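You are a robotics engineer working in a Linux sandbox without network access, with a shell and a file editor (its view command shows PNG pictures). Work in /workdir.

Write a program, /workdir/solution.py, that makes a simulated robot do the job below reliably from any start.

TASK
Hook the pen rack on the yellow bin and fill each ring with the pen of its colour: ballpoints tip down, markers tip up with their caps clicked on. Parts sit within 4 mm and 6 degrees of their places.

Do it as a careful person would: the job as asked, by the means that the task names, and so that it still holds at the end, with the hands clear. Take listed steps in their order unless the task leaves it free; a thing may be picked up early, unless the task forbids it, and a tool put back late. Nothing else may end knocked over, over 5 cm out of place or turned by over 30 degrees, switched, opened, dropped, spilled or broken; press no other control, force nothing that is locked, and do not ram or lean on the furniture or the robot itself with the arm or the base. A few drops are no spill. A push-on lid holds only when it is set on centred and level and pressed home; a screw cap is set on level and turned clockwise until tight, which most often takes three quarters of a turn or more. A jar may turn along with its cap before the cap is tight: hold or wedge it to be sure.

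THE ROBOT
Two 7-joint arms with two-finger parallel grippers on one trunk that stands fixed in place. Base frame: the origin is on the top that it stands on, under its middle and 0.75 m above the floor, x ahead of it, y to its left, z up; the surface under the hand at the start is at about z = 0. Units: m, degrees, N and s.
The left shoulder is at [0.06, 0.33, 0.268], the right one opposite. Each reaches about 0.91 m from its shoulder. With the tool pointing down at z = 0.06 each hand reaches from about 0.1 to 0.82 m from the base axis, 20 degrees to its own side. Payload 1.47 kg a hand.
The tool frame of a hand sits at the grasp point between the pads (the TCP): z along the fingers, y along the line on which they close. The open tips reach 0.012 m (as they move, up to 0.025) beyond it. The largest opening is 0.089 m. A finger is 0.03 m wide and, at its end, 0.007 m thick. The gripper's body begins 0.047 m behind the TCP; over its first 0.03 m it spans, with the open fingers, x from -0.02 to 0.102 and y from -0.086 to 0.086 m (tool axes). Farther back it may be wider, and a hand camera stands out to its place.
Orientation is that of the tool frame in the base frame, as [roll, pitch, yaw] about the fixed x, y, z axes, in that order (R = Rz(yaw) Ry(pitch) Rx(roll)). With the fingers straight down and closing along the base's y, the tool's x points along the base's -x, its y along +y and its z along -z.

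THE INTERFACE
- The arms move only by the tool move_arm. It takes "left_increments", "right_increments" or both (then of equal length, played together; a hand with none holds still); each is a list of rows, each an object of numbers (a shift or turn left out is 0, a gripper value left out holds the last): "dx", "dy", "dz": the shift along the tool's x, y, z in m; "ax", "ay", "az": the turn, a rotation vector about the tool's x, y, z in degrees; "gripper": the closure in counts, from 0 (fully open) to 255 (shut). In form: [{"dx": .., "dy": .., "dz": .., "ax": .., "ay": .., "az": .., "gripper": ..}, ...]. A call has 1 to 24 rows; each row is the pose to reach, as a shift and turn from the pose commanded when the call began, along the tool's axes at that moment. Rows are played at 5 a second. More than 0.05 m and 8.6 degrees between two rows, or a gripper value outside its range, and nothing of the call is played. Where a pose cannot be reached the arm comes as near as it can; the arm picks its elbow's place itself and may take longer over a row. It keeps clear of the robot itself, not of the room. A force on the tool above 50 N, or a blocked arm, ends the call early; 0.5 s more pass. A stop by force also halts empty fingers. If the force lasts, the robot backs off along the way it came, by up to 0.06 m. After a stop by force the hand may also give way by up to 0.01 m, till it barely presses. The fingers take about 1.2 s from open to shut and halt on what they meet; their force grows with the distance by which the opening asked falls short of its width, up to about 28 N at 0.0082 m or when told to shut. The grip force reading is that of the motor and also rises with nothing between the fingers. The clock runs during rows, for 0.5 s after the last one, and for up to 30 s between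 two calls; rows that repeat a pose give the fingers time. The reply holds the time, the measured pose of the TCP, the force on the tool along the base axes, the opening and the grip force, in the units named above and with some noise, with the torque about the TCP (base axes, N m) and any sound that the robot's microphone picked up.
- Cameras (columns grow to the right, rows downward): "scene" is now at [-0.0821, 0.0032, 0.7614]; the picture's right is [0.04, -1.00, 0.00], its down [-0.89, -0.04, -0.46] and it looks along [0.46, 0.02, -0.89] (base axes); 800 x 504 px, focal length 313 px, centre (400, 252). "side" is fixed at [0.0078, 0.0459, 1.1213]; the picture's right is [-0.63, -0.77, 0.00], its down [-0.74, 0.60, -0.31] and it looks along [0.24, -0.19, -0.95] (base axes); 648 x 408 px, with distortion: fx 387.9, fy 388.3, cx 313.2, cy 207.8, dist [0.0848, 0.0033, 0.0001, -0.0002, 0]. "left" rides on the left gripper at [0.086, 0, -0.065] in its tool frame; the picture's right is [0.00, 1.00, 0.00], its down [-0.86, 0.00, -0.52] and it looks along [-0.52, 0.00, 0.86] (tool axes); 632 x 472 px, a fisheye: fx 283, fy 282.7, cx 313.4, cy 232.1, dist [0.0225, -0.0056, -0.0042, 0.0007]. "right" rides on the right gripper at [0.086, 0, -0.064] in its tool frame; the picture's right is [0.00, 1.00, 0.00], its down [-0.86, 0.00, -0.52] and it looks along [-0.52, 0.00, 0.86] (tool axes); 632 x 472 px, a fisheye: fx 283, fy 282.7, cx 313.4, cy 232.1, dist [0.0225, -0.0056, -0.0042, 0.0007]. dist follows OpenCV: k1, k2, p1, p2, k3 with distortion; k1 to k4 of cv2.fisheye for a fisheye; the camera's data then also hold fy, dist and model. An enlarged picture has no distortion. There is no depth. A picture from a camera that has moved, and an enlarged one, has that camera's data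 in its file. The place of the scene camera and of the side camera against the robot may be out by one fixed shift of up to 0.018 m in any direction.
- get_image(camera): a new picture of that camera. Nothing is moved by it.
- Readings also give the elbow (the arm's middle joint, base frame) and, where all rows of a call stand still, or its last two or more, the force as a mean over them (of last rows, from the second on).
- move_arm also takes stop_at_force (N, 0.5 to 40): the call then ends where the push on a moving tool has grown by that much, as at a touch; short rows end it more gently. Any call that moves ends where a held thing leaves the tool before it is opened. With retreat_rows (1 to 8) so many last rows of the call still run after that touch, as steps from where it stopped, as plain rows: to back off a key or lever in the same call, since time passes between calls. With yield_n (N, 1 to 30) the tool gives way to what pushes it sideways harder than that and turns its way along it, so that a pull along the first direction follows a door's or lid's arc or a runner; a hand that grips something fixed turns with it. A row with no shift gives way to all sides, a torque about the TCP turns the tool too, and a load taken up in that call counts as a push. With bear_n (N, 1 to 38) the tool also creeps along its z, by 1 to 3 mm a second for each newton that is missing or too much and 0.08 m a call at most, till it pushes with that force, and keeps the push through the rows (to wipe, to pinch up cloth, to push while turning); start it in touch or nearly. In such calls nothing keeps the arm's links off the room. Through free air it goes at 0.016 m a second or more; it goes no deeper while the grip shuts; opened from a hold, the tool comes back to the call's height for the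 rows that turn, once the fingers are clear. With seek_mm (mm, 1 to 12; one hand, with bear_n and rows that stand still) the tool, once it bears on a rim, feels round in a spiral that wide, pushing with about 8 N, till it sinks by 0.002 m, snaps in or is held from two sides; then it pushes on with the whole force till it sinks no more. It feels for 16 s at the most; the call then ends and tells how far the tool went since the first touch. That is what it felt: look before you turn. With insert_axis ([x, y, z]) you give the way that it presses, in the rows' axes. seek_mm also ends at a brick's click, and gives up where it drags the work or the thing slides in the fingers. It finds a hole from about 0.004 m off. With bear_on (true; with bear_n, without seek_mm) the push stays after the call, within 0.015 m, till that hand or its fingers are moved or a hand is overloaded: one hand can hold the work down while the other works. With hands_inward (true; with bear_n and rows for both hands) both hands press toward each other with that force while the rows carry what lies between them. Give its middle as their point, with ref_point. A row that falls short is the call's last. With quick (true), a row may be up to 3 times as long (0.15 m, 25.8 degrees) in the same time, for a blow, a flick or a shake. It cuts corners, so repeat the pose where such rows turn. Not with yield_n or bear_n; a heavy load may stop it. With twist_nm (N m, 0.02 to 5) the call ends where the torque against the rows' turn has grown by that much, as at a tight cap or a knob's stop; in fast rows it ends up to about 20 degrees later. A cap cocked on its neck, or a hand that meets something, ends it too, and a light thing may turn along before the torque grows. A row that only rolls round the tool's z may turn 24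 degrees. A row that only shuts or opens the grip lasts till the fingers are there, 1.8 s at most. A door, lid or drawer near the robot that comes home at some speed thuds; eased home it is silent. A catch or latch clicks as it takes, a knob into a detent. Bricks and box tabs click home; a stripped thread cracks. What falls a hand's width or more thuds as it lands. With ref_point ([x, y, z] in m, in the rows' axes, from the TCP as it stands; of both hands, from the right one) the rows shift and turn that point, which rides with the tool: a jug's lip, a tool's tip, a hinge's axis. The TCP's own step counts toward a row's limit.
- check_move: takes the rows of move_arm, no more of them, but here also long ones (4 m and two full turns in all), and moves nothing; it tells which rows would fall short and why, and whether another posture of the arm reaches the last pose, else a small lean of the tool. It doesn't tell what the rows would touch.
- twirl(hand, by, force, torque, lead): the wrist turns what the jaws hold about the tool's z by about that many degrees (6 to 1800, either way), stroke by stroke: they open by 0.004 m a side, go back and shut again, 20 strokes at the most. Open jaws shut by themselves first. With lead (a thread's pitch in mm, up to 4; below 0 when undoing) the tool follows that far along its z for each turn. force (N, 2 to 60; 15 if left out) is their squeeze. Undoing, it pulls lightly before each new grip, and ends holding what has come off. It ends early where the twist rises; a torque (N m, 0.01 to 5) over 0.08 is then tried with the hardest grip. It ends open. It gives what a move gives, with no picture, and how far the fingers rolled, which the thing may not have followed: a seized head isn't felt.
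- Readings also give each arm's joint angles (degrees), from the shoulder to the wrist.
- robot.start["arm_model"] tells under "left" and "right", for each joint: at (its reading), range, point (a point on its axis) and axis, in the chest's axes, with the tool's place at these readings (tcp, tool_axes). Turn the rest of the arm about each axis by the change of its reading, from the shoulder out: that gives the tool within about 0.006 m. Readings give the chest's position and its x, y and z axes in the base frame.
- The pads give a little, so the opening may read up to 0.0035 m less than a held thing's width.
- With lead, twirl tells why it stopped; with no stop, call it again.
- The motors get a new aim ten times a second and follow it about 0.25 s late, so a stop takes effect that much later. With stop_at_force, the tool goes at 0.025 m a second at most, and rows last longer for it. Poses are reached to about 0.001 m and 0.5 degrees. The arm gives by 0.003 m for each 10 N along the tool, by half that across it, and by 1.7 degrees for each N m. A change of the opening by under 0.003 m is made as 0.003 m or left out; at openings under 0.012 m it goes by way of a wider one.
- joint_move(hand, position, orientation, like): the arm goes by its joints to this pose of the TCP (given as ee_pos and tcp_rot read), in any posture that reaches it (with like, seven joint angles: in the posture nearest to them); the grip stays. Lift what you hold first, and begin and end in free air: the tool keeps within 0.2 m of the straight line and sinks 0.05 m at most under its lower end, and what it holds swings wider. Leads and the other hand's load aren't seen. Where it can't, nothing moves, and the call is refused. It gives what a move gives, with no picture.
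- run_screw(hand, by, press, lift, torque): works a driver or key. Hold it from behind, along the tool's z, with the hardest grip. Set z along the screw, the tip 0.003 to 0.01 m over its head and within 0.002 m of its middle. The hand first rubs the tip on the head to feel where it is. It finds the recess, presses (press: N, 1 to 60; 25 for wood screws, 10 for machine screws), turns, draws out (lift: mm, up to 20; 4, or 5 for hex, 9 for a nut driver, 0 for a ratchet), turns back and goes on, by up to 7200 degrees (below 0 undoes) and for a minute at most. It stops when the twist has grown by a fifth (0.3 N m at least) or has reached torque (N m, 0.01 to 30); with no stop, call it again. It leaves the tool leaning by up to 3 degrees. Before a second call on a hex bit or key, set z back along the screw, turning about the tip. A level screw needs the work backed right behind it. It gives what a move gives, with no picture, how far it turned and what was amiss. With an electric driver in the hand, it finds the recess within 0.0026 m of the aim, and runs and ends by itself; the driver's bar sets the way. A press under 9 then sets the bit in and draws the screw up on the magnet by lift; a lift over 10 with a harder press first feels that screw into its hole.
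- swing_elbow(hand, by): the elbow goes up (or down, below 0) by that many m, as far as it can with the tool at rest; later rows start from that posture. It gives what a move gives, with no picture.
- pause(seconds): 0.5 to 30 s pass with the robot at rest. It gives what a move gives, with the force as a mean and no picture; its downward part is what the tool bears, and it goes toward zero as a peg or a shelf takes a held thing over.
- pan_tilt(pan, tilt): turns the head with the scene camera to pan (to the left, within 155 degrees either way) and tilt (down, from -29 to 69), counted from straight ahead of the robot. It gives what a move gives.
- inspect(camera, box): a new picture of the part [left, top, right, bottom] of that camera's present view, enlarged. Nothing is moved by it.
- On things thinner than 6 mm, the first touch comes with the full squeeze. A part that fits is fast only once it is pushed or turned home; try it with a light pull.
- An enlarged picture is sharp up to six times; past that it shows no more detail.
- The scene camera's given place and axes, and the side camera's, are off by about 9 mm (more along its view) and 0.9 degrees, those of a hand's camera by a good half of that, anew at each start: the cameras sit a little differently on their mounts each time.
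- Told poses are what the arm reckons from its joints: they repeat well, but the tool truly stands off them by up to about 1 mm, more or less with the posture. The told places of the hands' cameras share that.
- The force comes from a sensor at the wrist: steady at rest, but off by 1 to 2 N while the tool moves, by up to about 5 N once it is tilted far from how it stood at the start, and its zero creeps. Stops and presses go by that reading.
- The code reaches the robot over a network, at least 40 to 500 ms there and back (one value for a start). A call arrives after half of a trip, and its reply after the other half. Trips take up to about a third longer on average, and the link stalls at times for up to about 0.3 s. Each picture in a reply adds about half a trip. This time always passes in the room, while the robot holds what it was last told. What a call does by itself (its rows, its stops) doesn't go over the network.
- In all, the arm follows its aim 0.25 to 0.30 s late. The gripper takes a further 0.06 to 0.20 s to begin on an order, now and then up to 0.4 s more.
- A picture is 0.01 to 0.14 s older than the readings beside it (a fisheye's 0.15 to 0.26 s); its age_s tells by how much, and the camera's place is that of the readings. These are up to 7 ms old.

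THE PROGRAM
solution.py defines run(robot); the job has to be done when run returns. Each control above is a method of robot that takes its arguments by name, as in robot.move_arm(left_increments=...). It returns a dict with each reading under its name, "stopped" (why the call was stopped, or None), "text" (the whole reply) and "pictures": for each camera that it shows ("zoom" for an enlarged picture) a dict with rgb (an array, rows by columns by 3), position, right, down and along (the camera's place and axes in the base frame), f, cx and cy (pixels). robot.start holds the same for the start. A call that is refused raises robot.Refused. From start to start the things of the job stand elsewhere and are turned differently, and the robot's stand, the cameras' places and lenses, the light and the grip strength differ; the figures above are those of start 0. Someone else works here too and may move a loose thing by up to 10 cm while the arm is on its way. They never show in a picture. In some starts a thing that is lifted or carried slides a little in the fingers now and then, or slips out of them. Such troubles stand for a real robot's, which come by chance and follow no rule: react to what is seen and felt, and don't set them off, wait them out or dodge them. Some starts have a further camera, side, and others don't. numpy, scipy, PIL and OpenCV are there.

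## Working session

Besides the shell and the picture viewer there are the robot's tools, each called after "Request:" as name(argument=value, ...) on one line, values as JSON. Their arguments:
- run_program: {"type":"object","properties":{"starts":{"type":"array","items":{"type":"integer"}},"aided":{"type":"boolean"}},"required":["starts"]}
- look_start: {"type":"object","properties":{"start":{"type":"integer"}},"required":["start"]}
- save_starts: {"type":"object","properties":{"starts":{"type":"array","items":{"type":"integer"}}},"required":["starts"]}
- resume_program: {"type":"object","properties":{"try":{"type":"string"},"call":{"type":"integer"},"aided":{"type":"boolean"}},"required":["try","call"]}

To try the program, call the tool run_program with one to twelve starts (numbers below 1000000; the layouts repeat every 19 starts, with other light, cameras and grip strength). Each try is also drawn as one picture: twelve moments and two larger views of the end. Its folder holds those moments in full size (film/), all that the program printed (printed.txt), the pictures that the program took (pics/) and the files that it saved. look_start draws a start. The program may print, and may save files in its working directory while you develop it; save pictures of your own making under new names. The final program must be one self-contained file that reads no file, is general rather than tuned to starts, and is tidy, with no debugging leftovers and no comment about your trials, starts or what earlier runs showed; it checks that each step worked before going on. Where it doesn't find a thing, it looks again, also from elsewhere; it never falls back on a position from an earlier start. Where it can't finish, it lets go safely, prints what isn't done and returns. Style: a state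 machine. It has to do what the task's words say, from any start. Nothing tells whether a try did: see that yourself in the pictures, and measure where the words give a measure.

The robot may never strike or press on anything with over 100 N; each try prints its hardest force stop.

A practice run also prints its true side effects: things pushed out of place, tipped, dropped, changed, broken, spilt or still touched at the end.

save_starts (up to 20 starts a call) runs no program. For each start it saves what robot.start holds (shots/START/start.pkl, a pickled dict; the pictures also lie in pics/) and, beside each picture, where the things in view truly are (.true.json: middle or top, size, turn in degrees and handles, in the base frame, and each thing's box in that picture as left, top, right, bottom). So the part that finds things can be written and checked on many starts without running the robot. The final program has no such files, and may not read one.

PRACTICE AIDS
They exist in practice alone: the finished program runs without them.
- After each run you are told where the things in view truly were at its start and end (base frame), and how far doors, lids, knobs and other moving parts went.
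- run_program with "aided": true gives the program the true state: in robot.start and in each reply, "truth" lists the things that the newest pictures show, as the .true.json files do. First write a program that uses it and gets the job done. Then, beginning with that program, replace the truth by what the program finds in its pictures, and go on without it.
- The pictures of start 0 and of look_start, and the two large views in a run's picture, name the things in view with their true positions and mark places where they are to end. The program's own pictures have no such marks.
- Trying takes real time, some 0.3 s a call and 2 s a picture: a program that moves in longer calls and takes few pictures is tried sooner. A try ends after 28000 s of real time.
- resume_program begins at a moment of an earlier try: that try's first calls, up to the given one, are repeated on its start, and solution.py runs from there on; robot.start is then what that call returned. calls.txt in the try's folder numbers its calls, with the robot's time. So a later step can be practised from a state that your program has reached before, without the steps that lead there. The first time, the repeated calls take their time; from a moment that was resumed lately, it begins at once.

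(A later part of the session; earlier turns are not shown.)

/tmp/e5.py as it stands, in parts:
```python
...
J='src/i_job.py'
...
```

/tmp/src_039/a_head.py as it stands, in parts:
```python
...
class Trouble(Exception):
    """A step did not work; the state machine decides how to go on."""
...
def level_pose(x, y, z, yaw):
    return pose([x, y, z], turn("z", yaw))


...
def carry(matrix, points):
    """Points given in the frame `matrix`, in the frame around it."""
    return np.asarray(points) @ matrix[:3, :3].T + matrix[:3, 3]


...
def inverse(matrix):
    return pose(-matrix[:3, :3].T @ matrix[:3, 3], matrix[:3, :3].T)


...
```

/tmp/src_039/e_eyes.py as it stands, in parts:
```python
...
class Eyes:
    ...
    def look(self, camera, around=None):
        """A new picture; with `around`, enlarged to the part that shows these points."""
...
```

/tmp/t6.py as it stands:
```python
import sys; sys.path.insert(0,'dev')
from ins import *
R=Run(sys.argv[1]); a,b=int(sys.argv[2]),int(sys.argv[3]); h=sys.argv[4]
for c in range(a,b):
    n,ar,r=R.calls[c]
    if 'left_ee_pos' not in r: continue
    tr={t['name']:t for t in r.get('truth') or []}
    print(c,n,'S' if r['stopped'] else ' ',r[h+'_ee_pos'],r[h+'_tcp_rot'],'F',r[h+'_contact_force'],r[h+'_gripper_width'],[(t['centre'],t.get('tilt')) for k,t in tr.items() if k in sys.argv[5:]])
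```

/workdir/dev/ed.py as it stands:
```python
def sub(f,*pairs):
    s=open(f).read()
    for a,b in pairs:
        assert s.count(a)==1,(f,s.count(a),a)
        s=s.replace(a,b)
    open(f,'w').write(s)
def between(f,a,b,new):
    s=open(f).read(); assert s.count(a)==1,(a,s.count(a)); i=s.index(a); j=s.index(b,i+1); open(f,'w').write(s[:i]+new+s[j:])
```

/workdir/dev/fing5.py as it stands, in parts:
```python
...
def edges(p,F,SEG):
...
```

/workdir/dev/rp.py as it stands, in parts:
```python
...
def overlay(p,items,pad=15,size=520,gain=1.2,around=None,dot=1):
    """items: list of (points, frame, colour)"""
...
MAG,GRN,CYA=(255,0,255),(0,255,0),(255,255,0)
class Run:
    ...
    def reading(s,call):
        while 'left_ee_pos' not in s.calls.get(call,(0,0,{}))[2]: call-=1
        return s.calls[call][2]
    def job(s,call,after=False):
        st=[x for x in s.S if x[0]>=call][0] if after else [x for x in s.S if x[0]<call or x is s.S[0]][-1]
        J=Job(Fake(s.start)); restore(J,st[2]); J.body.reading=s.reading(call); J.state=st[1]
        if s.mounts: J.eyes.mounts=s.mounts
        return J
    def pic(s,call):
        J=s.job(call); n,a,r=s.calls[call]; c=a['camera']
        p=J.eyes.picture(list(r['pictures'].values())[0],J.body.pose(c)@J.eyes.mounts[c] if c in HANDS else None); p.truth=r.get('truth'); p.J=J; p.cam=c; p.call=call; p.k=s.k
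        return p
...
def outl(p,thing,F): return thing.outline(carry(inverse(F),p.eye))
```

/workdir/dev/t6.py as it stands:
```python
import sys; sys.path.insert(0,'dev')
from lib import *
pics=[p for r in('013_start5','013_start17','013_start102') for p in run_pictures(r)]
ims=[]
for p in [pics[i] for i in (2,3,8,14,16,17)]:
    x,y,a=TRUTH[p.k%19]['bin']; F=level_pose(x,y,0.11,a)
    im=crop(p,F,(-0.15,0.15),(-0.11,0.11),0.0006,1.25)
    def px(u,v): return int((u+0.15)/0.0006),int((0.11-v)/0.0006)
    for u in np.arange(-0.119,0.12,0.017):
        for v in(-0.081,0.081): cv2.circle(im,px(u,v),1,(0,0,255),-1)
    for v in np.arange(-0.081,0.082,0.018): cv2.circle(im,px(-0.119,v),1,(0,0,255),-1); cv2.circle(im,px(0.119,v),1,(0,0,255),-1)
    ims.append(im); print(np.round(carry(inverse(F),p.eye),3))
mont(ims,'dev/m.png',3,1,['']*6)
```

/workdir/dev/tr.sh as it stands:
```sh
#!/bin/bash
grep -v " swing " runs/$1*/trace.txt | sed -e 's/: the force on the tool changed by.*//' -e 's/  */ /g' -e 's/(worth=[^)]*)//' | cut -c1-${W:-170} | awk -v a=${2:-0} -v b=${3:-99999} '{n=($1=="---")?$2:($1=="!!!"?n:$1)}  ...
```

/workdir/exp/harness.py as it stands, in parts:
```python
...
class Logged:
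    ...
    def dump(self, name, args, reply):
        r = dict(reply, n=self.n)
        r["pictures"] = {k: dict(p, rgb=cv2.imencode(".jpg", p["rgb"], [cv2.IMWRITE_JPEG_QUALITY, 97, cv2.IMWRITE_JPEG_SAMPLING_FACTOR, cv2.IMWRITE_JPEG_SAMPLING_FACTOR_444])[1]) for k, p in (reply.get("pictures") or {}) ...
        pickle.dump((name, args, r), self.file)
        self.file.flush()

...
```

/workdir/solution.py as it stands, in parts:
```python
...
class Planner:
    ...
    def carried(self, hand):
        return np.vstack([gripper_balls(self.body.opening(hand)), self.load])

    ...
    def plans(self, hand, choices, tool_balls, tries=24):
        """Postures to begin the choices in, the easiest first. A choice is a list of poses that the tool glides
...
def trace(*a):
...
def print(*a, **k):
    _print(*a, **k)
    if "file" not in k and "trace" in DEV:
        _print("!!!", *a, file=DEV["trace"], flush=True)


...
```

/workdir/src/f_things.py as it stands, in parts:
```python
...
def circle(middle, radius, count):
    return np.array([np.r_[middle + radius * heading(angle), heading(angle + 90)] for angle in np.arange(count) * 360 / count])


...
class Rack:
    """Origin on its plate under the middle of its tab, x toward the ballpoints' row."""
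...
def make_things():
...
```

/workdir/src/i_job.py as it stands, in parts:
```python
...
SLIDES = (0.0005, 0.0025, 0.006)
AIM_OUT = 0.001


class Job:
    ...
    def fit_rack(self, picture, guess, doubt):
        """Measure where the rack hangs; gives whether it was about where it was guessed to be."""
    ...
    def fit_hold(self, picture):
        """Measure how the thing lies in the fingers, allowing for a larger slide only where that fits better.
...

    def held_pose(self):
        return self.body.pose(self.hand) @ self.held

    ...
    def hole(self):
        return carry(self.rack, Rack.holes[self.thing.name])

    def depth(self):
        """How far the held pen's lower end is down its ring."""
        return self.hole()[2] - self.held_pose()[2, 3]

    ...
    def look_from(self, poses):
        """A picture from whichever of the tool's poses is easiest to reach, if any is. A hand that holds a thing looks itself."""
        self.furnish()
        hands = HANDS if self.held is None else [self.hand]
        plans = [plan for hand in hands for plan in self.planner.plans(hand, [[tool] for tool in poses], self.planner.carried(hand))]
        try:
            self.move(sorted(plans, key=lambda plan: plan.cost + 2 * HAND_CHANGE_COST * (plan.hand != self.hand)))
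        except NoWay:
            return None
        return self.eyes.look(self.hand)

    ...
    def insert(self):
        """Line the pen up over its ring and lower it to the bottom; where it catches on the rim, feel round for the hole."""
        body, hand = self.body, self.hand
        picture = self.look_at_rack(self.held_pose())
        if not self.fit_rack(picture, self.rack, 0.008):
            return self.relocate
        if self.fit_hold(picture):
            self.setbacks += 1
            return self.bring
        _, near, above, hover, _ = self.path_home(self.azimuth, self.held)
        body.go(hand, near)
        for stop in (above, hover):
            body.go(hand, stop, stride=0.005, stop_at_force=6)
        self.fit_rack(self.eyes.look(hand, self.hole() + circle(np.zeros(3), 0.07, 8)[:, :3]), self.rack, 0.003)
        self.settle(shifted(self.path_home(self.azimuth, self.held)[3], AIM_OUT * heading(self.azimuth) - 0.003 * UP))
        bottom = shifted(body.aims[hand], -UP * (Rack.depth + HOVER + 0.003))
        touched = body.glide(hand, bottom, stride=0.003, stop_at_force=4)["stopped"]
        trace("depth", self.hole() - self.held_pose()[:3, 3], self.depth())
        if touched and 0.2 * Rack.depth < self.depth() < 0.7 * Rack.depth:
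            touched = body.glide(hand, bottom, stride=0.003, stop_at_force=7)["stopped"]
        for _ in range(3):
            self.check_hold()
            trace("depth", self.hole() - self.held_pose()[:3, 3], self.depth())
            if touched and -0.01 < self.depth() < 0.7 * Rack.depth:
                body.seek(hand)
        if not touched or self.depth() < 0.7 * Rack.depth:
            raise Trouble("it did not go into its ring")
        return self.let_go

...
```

```bash
cd /workdir && python3 /tmp/t6.py 041_start329 476 492 right | cut -c1-200; grep -v "^---" runs/041_start329/trace.txt | awk '$1>=477 && $1<=490' | cut -c1-150; cat > /tmp/v5.py <<'E'
import sys; sys.path.insert(0,'dev')
from rp import *
R=Run('041_start329'); T=make_things(); F=level_pose(0.3793,-0.0302,0.114,-89.3); ims=[]
for c in (484,490):
    p=R.pic(c); ims.append(overlay(p,[(T['rack'].edges,F,GRN)],size=450,around=False,dot=0.5))
cv2.imwrite('dev/m.png',np.hstack(ims))
E
python3 /tmp/v5.py
```

```text
476 pause   [-0.1499, -0.2507, 0.33] [-179.9, -11.9, 90.1] F [-0.6, -1.0, -0.4] 0.0232 []
478 joint_move   [-0.1589, -0.4525, 0.3422] [-177.4, -15.6, 123.7] F [-0.9, -1.5, -0.4] 0.0232 []
479 joint_move   [0.004, -0.611, 0.3351] [-175.4, -17.5, 159.2] F [-0.8, -1.2, -1.2] 0.0232 []
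480 joint_move   [0.2555, -0.5956, 0.3107] [-175.2, -17.6, -164.3] F [-0.3, -0.7, -0.9] 0.0232 []
481 joint_move   [0.4309, -0.3755, 0.2701] [-176.5, -15.6, -126.9] F [-0.2, -0.7, -0.9] 0.0232 []
482 joint_move   [0.3825, -0.0706, 0.2206] [-180.0, -11.9, -90.0] F [-0.3, -0.3, -0.4] 0.0232 []
483 pause   [0.3825, -0.0706, 0.2206] [-180.0, -11.9, -89.9] F [-0.3, -0.2, -0.4] 0.0232 []
485 pause   [0.3825, -0.0706, 0.2206] [-180.0, -11.9, -89.9] F [-0.4, -0.2, -0.4] 0.0232 []
487 joint_move   [0.4635, -0.1751, 0.2171] [171.2, -14.9, -26.1] F [0.2, -0.1, -0.3] 0.0232 []
488 joint_move   [0.4283, -0.0014, 0.2095] [179.9, -12.1, 0.0] F [-0.1, -0.4, -0.2] 0.0232 []
489 pause   [0.4282, -0.0012, 0.2094] [179.9, -12.1, 0.0] F [-0.2, -0.3, -0.2] 0.0232 []
491 joint_move   [0.5405, -0.0785, 0.3128] [-171.3, -20.1, -18.2] F [0.2, -0.2, 0.4] 0.0232 []
    477 sighting <[381.9 -69.6   0. ] rv[  0. -90.   0.] yaw0.0> 0.9918 []
    477 route 0.0300 1
    478 swing right [ 0.  0. -0. -0. -0.  0.  0.] 766.4000
    479 swing right [ 0. -0. -0.  0. -0. -0.  0.] 768.2000
    480 swing right [-0. -0.  0.  0. -0. -0. -0.] 770.6000
    481 swing right [-1. -0.  1.  0.  0. -0. -0.] 773.1000
    482 swing right [-2. -0.  2.  0.  0. -0. -0.] 775.5000
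    486 rest <[383.7 -66.5   0. ] rv[ 34.4 -85.1  34.4] yaw44.0> [0.7959 0.8163 0.7755 0.8163]
    486 rest <[397.9 -36.7   8.8] rv[  -0.    -0.  -125.1] yaw-125.1> [0.1463 0.3333 0.3704 0.3704 0.0952 0.3704 0.3200 0.3214]
    486 match [1.0000 0.7567] 0.0637
    486 sighting <[448.7  -2.9   8.8] rv[  0.   0. 172.] yaw172.0> 0.3416 []
    486 route 0.0300 2
    487 swing right [ 4.  0. -4. -0. -1.  0.  1.] 783.3000
    488 swing right [ 1. -0. -2.  0. -0. -0. -0.] 785.3000
    490 match [] 0.9200
    490 sighting <[ 0.9 52.1  8.7] rv[ 0.  0. -8.] yaw-8.0> 0.7995 []
    490 route 0.0300 3
```

View /workdir/dev/m.png

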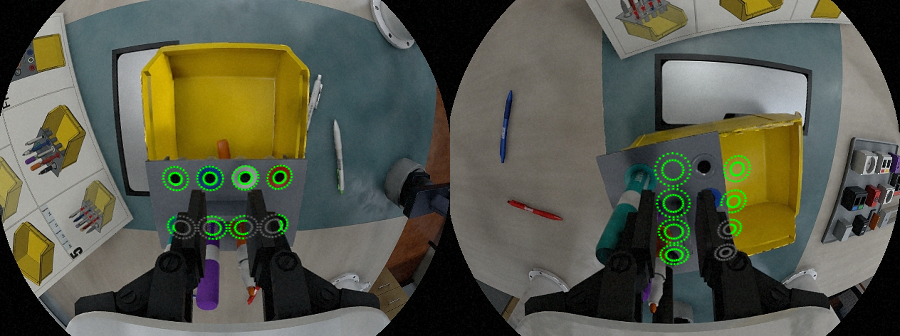

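```bash
cd /workdir && python3 - <<'E'
import sys; sys.path.insert(0,'dev')
from ed import *
sub('src/i_job.py',
('''self.planner.plans(hand, [[tool] for tool in poses], self.planner.carried(hand))]''','''self.planner.plans(hand, [[tool] for tool in poses], self.planner.carried(hand) + [0, 0, 0, LOOK_MARGIN])]'''),
('AIM_OUT = 0.001\n','AIM_OUT = 0.001\nLOOK_MARGIN = 0.015\n'))
E
cat > /tmp/v6.py <<'E'
import sys,glob,os; sys.path.insert(0,'dev')
tot=0
for d in sorted(glob.glob('runs/0[234]*')):
    if not os.path.exists(d+'/trace.txt'): continue
    s=open(d+'/solution.py').read()
    if 'DROPS = 0\n' not in s and 'DROPS' in s: continue
    L=open(d+'/trace.txt').read().split('\n'); tl=None; st=None; n=0
    for i,l in enumerate(L):
        p=l.split()
        if not p: continue
        if p[0]=='---':
            st=p[4]; name=' '.join(p[5:-1]); t=float(p[2][2:])
            if st=='lift': tl=t; n+=1
        if 'held thing left' in l:
            nxt=[x for x in L[i:] if x.startswith('---')][0].split()
            print(os.path.basename(d),p[0],name,st,'dt',float(nxt[2][2:])-(tl or 0),'| end:',open(d+'/printed.txt').read().strip().split('\n')[-2][:50])
    tot+=n
print(tot,'lifts')
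E
python3 /tmp/v6.py
```

```text
028_start4 60 rack lift dt 1.0 | end: Not done: rack, red, blue, white.
035_start212 231 purple cap bring dt 4.0 | end: Not done: purple cap.
035_start212 398 blue insert dt 59.0 | end: Not done: purple cap.
035_start214 555 clear recover dt 250.0 | end: Not done: clear.
035_start214 558 clear recover dt 254.0 | end: Not done: clear.
035_start214 561 clear recover dt 260.0 | end: Not done: clear.
039_start312 37 rack lift dt 2.0 | end: The rack is on the bin and all pens are in it.
039_start315 40 rack lift dt 2.0 | end: The rack is on the bin and all pens are in it.
041_start329 301 orange cap bring dt 6.0 | end: Not done: orange cap.
743 lifts
```

```bash
cd /workdir && W=190 dev/tr.sh 041_start332 455 520 | grep -v " route \| rest " | head -70; grep -v "^---" runs/041_start329/trace.txt | awk '$1>=62 && $1<=100' | sed 's/  */ /g' | cut -c1-150 | head -50
```

```text
 455 rack <[343.7 22.1 114. ] rv[ -0. -0. -90.3] yaw-90.3> 0.7381 0.8867
 463 rack <[419.6 22.4 114. ] rv[ -0. -0. -90.8] yaw-90.8> 0.7294 0.8798
--- 463 t=748 real=989,70,225M find clear left
--- 463 t=748 real=989,70,225M approach clear left
 463 sighting <[248.6 -25.8 5.2] rv[ 0. 0. -82.5] yaw-82.5> 1.0000 (np.float64(2.5185742366128934), 'right', 9)
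--- 478 t=778 real=1021,75,225M examine clear right
 482 match [0.9782] -0.1606
 482 grip (kind=9 opening=0.0235 cost=0.1898) <[70.5 0. 22.3] rv[179.4 0. -14.1] yaw0.0>
--- 482 t=781 real=1027,76,225M grasp clear right
 485 stopped stopped in row 7 (right hand)
 485 touch 0.0003
--- 487 t=790 real=1035,76,225M lift clear right
 487 lift 0.0691 [0. 0. 0.]
--- 488 t=793 real=1039,76,225M bring clear right
 488 deliveries [(cost=1.1066 hand=right choice=-105.7895) (cost=1.3536 hand=right choice=-105.7895) (cost=1.5519 hand=right choice=-60.7895)]
 492 refused [-76. 18. 91. 131. 123. -18. 31.] [-83. -17. 85. 143. 121. 53. -52.]
--- 496 t=809 real=1066,81,225M insert clear right
 498 rack <[418.4 25.3 114. ] rv[ -0. -0. -90.3] yaw-90.3> 0.6584 0.7680
 498 hold <[-0.2 0.1 0.3] rv[-0. -0.1 -0.1] yaw-0.1> [0.7273 0.6919 0.6745]
 503 rack <[418.3 25.1 114. ] rv[ 0. 0. -90.] yaw-90.0> 0.7160 0.5451
 506 stopped stopped in row 3 (right hand)
 506 depth [ 0.0007 0.0011 -0.0037] -0.0037
 506 depth [ 0.0007 0.0011 -0.0037] -0.0037
 508 depth [ 0.0019 0.0015 -0.0029] -0.0029
 510 depth [ 0.0038 0.0018 -0.0015] -0.0015
 511 stopped stopped in row 2 (right hand): it sank and bears again, or is held from two sides; the commanded pose is now the measured one
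!!! clear: it did not go into its ring
--- 511 t=865 real=1211,82,225M recover clear right
--- 512 t=867 real=1214,82,225M bring clear right
 512 deliveries [(cost=1.5139 hand=right choice=-59.9751) (cost=1.5539 hand=right choice=-59.9751) (cost=2.1175 hand=right choice=-119.9751)]
--- 516 t=873 real=1221,82,225M insert clear right
 518 rack <[414. 25.6 114. ] rv[ 0. 0. -88.5] yaw-88.5> 0.7568 0.8183
 518 hold <[-0.1 -0.1 -2.7] rv[ -0. -13.5 -0.1] yaw-0.1> [0.4028 0.7170 0.7109]
--- 518 t=874 real=1224,82,225M bring clear right
 518 deliveries []
--- 518 t=874 real=1224,82,225M set_down clear right
 63 lift 0.0286 [0. 0. 0.]
 64 deliveries [(cost=1.0308 hand=right choice=141.0062)]
 64 route 0.0300 2
 65 swing right [-6. -0. 6. 0. 0. -0. -0.] 108.3000
 66 refused [ 53. -4. 23. 128. -9. 55. 142.] [ 65. 16. 25. 114. -39. 91. 145.]
 67 swing right [-2. 0. 3. -0. -0. 0. 0.] 109.8000
 68 refused [ 57. 7. 27. 121. -24. 73. 143.] [ 65. 16. 25. 114. -39. 91. 145.]
 69 swing right [-1. 0. 1. -0. -0. -0. 1.] 111.1000
 70 refused [ 58. 10. 27. 119. -30. 79. 144.] [ 62. 13. 26. 117. -34. 85. 144.]
 70 route 0.0300 2
 71 swing right [ 1. -0. -2. 0. 0. -0. -0.] 113.0000
 72 refused [ 68. 20. 27. 112. -50. 103. 143.] [ 74. 31. 30. 105. -72. 128. 143.]
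 73 refused [ 68. 20. 27. 112. -50. 103. 143.] [ 71. 26. 28. 108. -61. 116. 143.]
 74 swing right [ 1. -0. -1. 0. 0. -0. -0.] 114.4000
 75 refused [ 70. 23. 26. 110. -55. 109. 143.] [ 71. 26. 28. 108. -61. 116. 143.]
 75 route 0.0300 1
 76 refused [ 70. 23. 26. 110. -55. 109. 143.] [ 76. 37. 28. 101. -69. 127. 147.]
 77 refused [ 70. 23. 26. 110. -55. 109. 143.] [ 76. 37. 28. 101. -69. 127. 147.]
 78 refused [ 70. 23. 26. 110. -55. 109. 143.] [ 72. 27. 27. 107. -60. 115. 144.]
 78 route 0.0300 1
 79 refused [ 70. 23. 26. 110. -55. 109. 143.] [ 76. 37. 28. 101. -69. 127. 147.]
 80 refused [ 70. 23. 26. 110. -55. 109. 143.] [ 76. 37. 28. 101. -69. 127. 147.]
 81 refused [ 70. 23. 26. 110. -55. 109. 143.] [ 72. 27. 27. 107. -60. 115. 144.]
 81 route 0.0300 1
 82 refused [ 70. 23. 26. 110. -55. 109. 143.] [ 76. 37. 28. 101. -69. 127. 147.]
 83 refused [ 70. 23. 26. 110. -55. 109. 143.] [ 76. 37. 28. 101. -69. 127. 147.]
 84 refused [ 70. 23. 26. 110. -55. 109. 143.] [ 72. 27. 27. 107. -60. 115. 144.]
 84 route 0.0300 2
 85 swing right [ 7. 1. -6. -0. -1. 1. 0.] 121.8000
 86 swing right [ 3. 0. -3. -0. 0. 0. -0.] 123.2000
 87 swing right [ 2. -0. -2. -0. 1. -0. -1.] 124.7000
 87 set down <[379.9 176.5 7.9] rv[ 0. 0. -35.5] yaw-35.5> 1.7117
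 89 stopped stopped in row 16 (right hand): the force on the tool changed by as much as was asked; the commanded pose now lies on the row's line, as f
 92 sighting <[379.9 176.5 7.9] rv[ 0. 0. -35.5] yaw-35.5> 1.0000 (np.float64(1.402177868347069), 'left', 0)
 92 route 0.0300 2
 93 swing right [ 1. 0. -1. -0. 0. 0. -0.] 138.5000
 94 swing right [ 4. 0. -4. -0. -0. 0. 0.] 140.9000
 95 swing right [ 0. -0. -0. 0. 0. -0. 0.] 142.5000
 96 swing right [ 0. -0. -0. 0. -0. -0. 0.] 144.0000
 97 swing right [ 1. -0. -0. 0. -0. -0. 0.] 146.2000
 98 swing right [ 1. -0. -0. -0. -0. 0. 0.] 147.7000
 98 route 0.0300 1
 99 swing left [ 3. -0. -2. -0. -1. 0. 1.] 149.4000
 100 swing left [ 3. 0. -2. -0. -1. 0. 1.] 151.6000
```

```bash
cd /workdir && python3 /tmp/t6.py 041_start332 498 512 right | cut -c1-160; cat > /tmp/v5.py <<'E'
import sys; sys.path.insert(0,'dev')
from rp import *
R=Run('041_start332'); T=make_things(); ims=[]
for c in (498,503,518):
    p=R.pic(c); J=p.J; F=level_pose(0.4183,0.0251,0.114,-90); H=J.held_pose()
    ims.append(overlay(p,[(T['rack'].edges,F,GRN),(outl(p,T['clear'],H),H,MAG)],size=480,around=False,dot=0.6))
H=max(i.shape[0] for i in ims)
cv2.imwrite('dev/m.png',np.hstack([np.pad(i,((0,H-i.shape[0]),(0,4),(0,0))) for i in ims]))
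E
python3 /tmp/v5.py
```

```text
499 move_arm   [0.4565, -0.0548, 0.2021] [-180.0, -81.0, 74.1] F [-1.5, 0.1, -0.3] 0.0103 []
500 move_arm   [0.4649, -0.0261, 0.2004] [-180.0, -81.0, 74.1] F [-1.7, -0.3, -0.2] 0.0103 []
501 move_arm   [0.4646, -0.0261, 0.1921] [179.9, -81.0, 74.1] F [-1.5, -0.2, -0.1] 0.0103 []
502 pause   [0.4646, -0.0262, 0.1921] [-179.9, -81.0, 74.0] F [-1.6, -0.1, 0.0] 0.0103 []
504 move_arm   [0.4648, -0.0272, 0.1898] [-179.9, -81.0, 74.0] F [-1.6, -0.1, -0.2] 0.0103 []
505 move_arm   [0.4641, -0.0275, 0.1898] [-179.9, -81.0, 74.0] F [-1.6, -0.1, -0.1] 0.0103 []
506 move_arm S [0.464, -0.0274, 0.1884] [-179.7, -81.0, 73.8] F [-1.9, 0.2, 0.8] 0.0103 []
507 move_arm   [0.4638, -0.0274, 0.1874] [178.3, -81.6, 76.0] F [0.1, -0.1, 8.2] 0.0103 []
508 move_arm   [0.4628, -0.0281, 0.1875] [-179.9, -81.2, 74.3] F [-0.4, 0.4, 2.4] 0.0103 []
509 move_arm   [0.4621, -0.028, 0.1858] [178.0, -81.6, 76.2] F [-0.1, 0.3, 7.9] 0.0103 []
510 move_arm   [0.461, -0.0283, 0.1861] [-179.4, -81.1, 73.7] F [-1.2, -0.1, 0.7] 0.0103 []
511 move_arm S [0.4635, -0.0345, 0.1696] [-177.4, -81.1, 72.0] F [-2.1, -0.5, 1.0] 0.0103 []
```

View /workdir/dev/m.png

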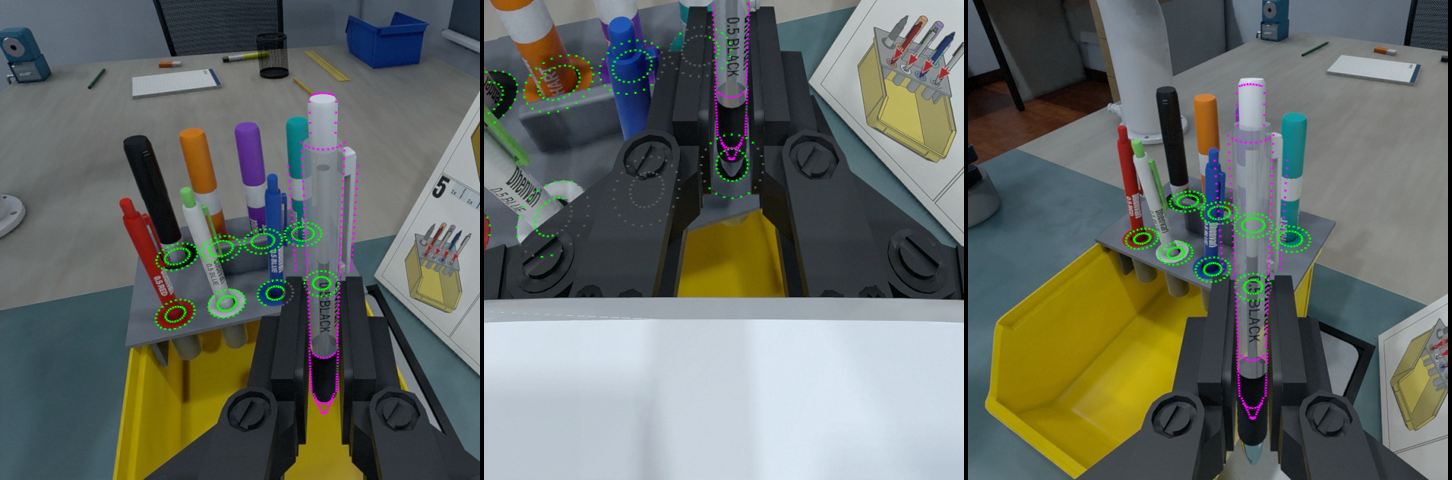

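```bash
cd /workdir && for d in runs/03[5-9]_* runs/04*; do awk -v d=$(basename $d) '$1=="---"{n=$6;f=1} $2=="depth"&&f{f=0; if($NF<0.03) print d,n,$NF}' $d/trace.txt 2>/dev/null; done | awk '{printf "%s %s %s; ", $1,$2,$3}'; cat > /tmp/v5.py <<'E'
import sys; sys.path.insert(0,'dev')
from rp import *
R=Run('041_start332'); T=make_things(); ims=[]
p=R.pic(503); J=p.J; F=level_pose(0.4183,0.0251,0.114,-90); H=J.held_pose()
h=carry(F,Rack.holes['clear']); A=h+circle(np.zeros(3),0.018,8)[:,:3]
ims=[overlay(p,[(T['rack'].edges[:1],F,GRN)],size=420,around=A,dot=0.6,gain=1.8),overlay(p,[(T['rack'].edges,F,GRN),(outl(p,T['clear'],H),H,MAG)],size=420,around=A,dot=0.8,gain=1.8)]
cv2.imwrite('dev/m.png',np.hstack(ims))
E
python3 /tmp/v5.py
```

```text
035_start210 blue 0.0162]; 035_start211 black -0.0005]; 035_start212 red 0.0153]; 035_start212 clear 0.0163]; 035_start213 black -0.0004]; 035_start213 red 0.0159]; 035_start213 red 0.0155]; 035_start213 white 0.0158]; 035_start213 clear 0.0199]; 035_start214 blue 0.0164]; 035_start215 black -0.0013]; 035_start215 blue 0.0139]; 035_start216 clear 0.0163]; 035_start217 red 0.0163]; 035_start217 blue 0.0169]; 035_start218 black -0.0004]; 035_start218 blue 0.0161]; 035_start218 blue 0.0163]; 035_start222 white 0.0161]; 035_start224 red 0.0161]; 035_start224 white 0.0147]; 037_start228 white 0.0162; 037_start228 blue 0.0155; 037_start228 clear 0.0152; 037_start232 red 0.0186; 037_start232 blue 0.0169; 037_start236 blue 0.0161; 037_start245 black -0.0015; 037_start245 orange 0.0004; 037_start245 red 0.0141; 037_start245 white 0.0126; 037_start245 blue 0.0127; 038_start301 clear 0.0155; 038_start302 white 0.0162; 038_start303 black -0.0004; 038_start303 white 0.0148; 038_start303 blue 0.0155; 038_start303 clear 0.0150; 038_start306 red 0.0159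; 038_start309 red 0.0156; 038_start309 blue 0.0156; 038_start310 blue 0.0168; 039_start312 red 0.0156; 039_start312 white 0.0205; 039_start313 black 0.0004; 039_start314 blue 0.0158; 039_start315 black -0.0008; 039_start315 blue 0.0208; 039_start316 black -0.0007; 039_start316 white 0.0144; 039_start317 black -0.0001; 039_start317 red 0.0167; 039_start317 blue 0.0171; 039_start318 clear 0.0158; 039_start319 white 0.0189; 039_start320 red 0.0164; 039_start320 blue 0.0159; 039_start322 black -0.0001; 040_start321 clear 0.0166; 041_start324 blue 0.0165; 041_start326 red 0.0161; 041_start330 blue 0.0147; 041_start332 clear -0.0037; 041_start333 black -0.0001; 041_start333 red 0.0164; 041_start335 red 0.0160; 041_start335 white 0.0190; 
```

View /workdir/dev/m.png

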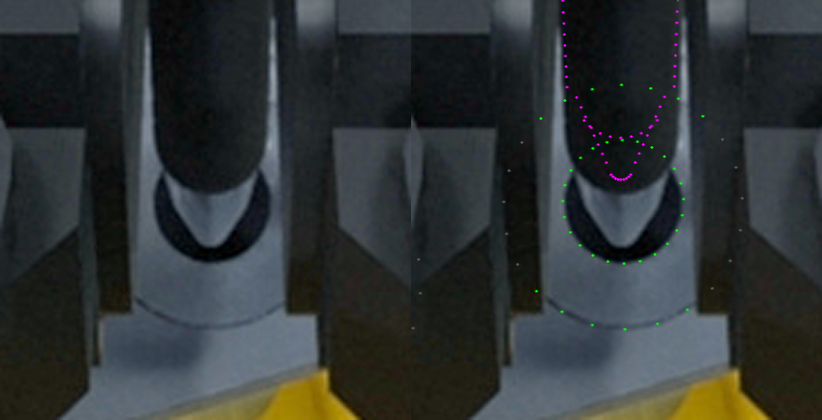

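```bash
cd /workdir && cat > /tmp/v7.py <<'E'
import sys; sys.path.insert(0,'dev')
from rp import *
out=[]
for d in sorted(glob.glob('runs/041_*')+glob.glob('runs/039_*'))[::2]+['runs/041_start332']:
    R=Run(os.path.basename(d)); L=open(d+'/trace.txt').read().split('\n')
    for i,l in enumerate(L):
        p=l.split()
        if len(p)>4 and p[0]=='---' and p[4]=='insert':
            blk=[]
            for x in L[i+1:]:
                if x.startswith(('---','!!!')): break
                blk.append(x)
            rk=[x for x in blk if x.split()[1]=='rack']; dp=[x for x in blk if x.split()[1]=='depth']
            if len(rk)<2 or not dp: continue
            c0,c1=int(rk[0].split()[0]),int(rk[1].split()[0])
            J=R.job(c0); pic=R.pic(c0); J.fit_rack(pic,J.rack,0.008); J.fit_hold(pic); old=J.held.copy()
            J.body.reading=R.reading(c1); pic=R.pic(c1); F=[]
            trace=lambda *a:F.append(a); 
            J.fit_hold.__func__.__globals__['trace']=trace
            big=J.fit_hold(pic)
            dv=(inverse(old)@J.held)[:3,3]*1000
            out.append((R.name,J.thing.name,dv,F[0][2],big,float(dp[0].split()[-1].strip(']'))))
pickle.dump(out,open('/tmp/hov.pkl','wb'))
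for n in make_things():
    A=np.array([o[2] for o in out if o[1]==n])
    if len(A): print(n,len(A),'med',np.median(A,0).round(2),'p90 abs',np.percentile(np.abs(A-np.median(A,0)),90,axis=0).round(2),'found',np.median([o[3][0] for o in out if o[1]==n]).round(2))
for o in out:
    if np.linalg.norm(o[2])>1.2 or o[5]<0.005: print(o[0],o[1],o[2].round(1),np.round(o[3],2),o[4],o[5])
E
timeout 570 python3 /tmp/v7.py
```

```text
black 13 med [-0.08  0.27 -0.2 ] p90 abs [0.28 0.49 0.27] found 0.66
teal 13 med [-0.17  0.07 -0.18] p90 abs [3.09 0.66 0.91] found 0.75
orange 13 med [-0.28  0.02 -0.19] p90 abs [2.37 0.33 0.59] found 0.66
purple 13 med [-0.13 -0.03 -0.04] p90 abs [0.23 0.47 0.16] found 0.71
red 13 med [ 0.05 -0.2   0.  ] p90 abs [0.79 0.24 1.16] found 0.61
white 13 med [ 0.11 -0.06 -0.1 ] p90 abs [0.41 0.35 1.49] found 0.8
blue 13 med [ 0.21 -0.13 -0.31] p90 abs [0.55 0.22 1.46] found 0.59
clear 15 med [ 0.06 -0.02  0.12] p90 abs [0.98 0.29 3.59] found 0.78
039_start312 blue [ 1.2 -0.   2.7] [0.57 0.65 0.61] False 0.0405
039_start314 teal [-3.6 -1.  -1.2] [0.68 0.78 0.77] False 0.0422
039_start314 orange [-2.  -0.1 -0.5] [0.66 0.72 0.38] False 0.0422
039_start316 black [-0.3 -0.2 -0.4] [0.66 0.68 0.46] False -0.0007
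039_start316 teal [-1.8  0.2 -0.7] [0.68 0.74 0.57] False 0.0418
039_start318 orange [-2.2 -0.3 -1. ] [0.62 0.68 0.67] False 0.0426
039_start318 blue [-0.1 -0.2  1.4] [0.58 0.59 0.58] False 0.0407
039_start320 red [-0.8  0.   1.4] [0.64 0.62 0.61] False 0.0164
039_start322 black [-0.  -0.2 -0.2] [0.63 0.58 0.59] False -0.0001
041_start324 red [-0.9 -0.2  1.3] [0.59 0.58 0.44] False 0.0408
041_start330 teal [-3.6 -0.7 -1.3] [0.71 0.85 0.84] False 0.0418
041_start332 orange [-2.8 -0.3 -0.8] [0.65 0.71 0.67] False 0.0421
041_start332 white [ 0.5  0.1 -1.8] [0.84 0.73 0.73] False 0.0402
041_start332 clear [-1.3  0.1  5.9] [0.57 0.85 0.81] False -0.0037
041_start332 orange [-2.8 -0.3 -0.8] [0.65 0.71 0.67] False 0.0421
041_start332 white [ 0.5  0.1 -1.8] [0.84 0.73 0.73] False 0.0402
041_start332 clear [-1.3  0.1  5.9] [0.57 0.85 0.81] False -0.0037
```

```bash
cd /workdir && python3 - <<'E'
import sys; sys.path.insert(0,'dev')
from ed import *
sub('src/i_job.py',
('''        self.fit_rack(self.eyes.look(hand, self.hole() + circle(np.zeros(3), 0.07, 8)[:, :3]), self.rack, 0.003)
''','''        picture = self.eyes.look(hand, self.hole() + circle(np.zeros(3), 0.07, 8)[:, :3])
        self.fit_rack(picture, self.rack, 0.003)
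        self.check_slide(picture)
'''),
('''            if touched and -0.01 < self.depth() < 0.7 * Rack.depth:''','''            if touched and SEEK_FROM[self.thing.sort] < self.depth() < 0.7 * Rack.depth:'''),
('AIM_OUT = 0.001\n','AIM_OUT = 0.001\nSEEK_FROM = {"marker": -0.01, "ballpoint": 0.005}\n'),
('''    def held_pose(self):''','''    def check_slide(self, picture):
        """See that the lower end has not swung aside. From steeply above, a small change is no more than a guess."""
        held = self.held
        self.fit_hold(picture)
        if np.linalg.norm((inverse(held) @ self.held)[1:3, 3]) > 0.0035:
            raise Trouble("it has slid in the fingers")
        self.held = held

    def held_pose(self):'''),
)
E
python3 dev/build.py
```

```text
(no output)
```

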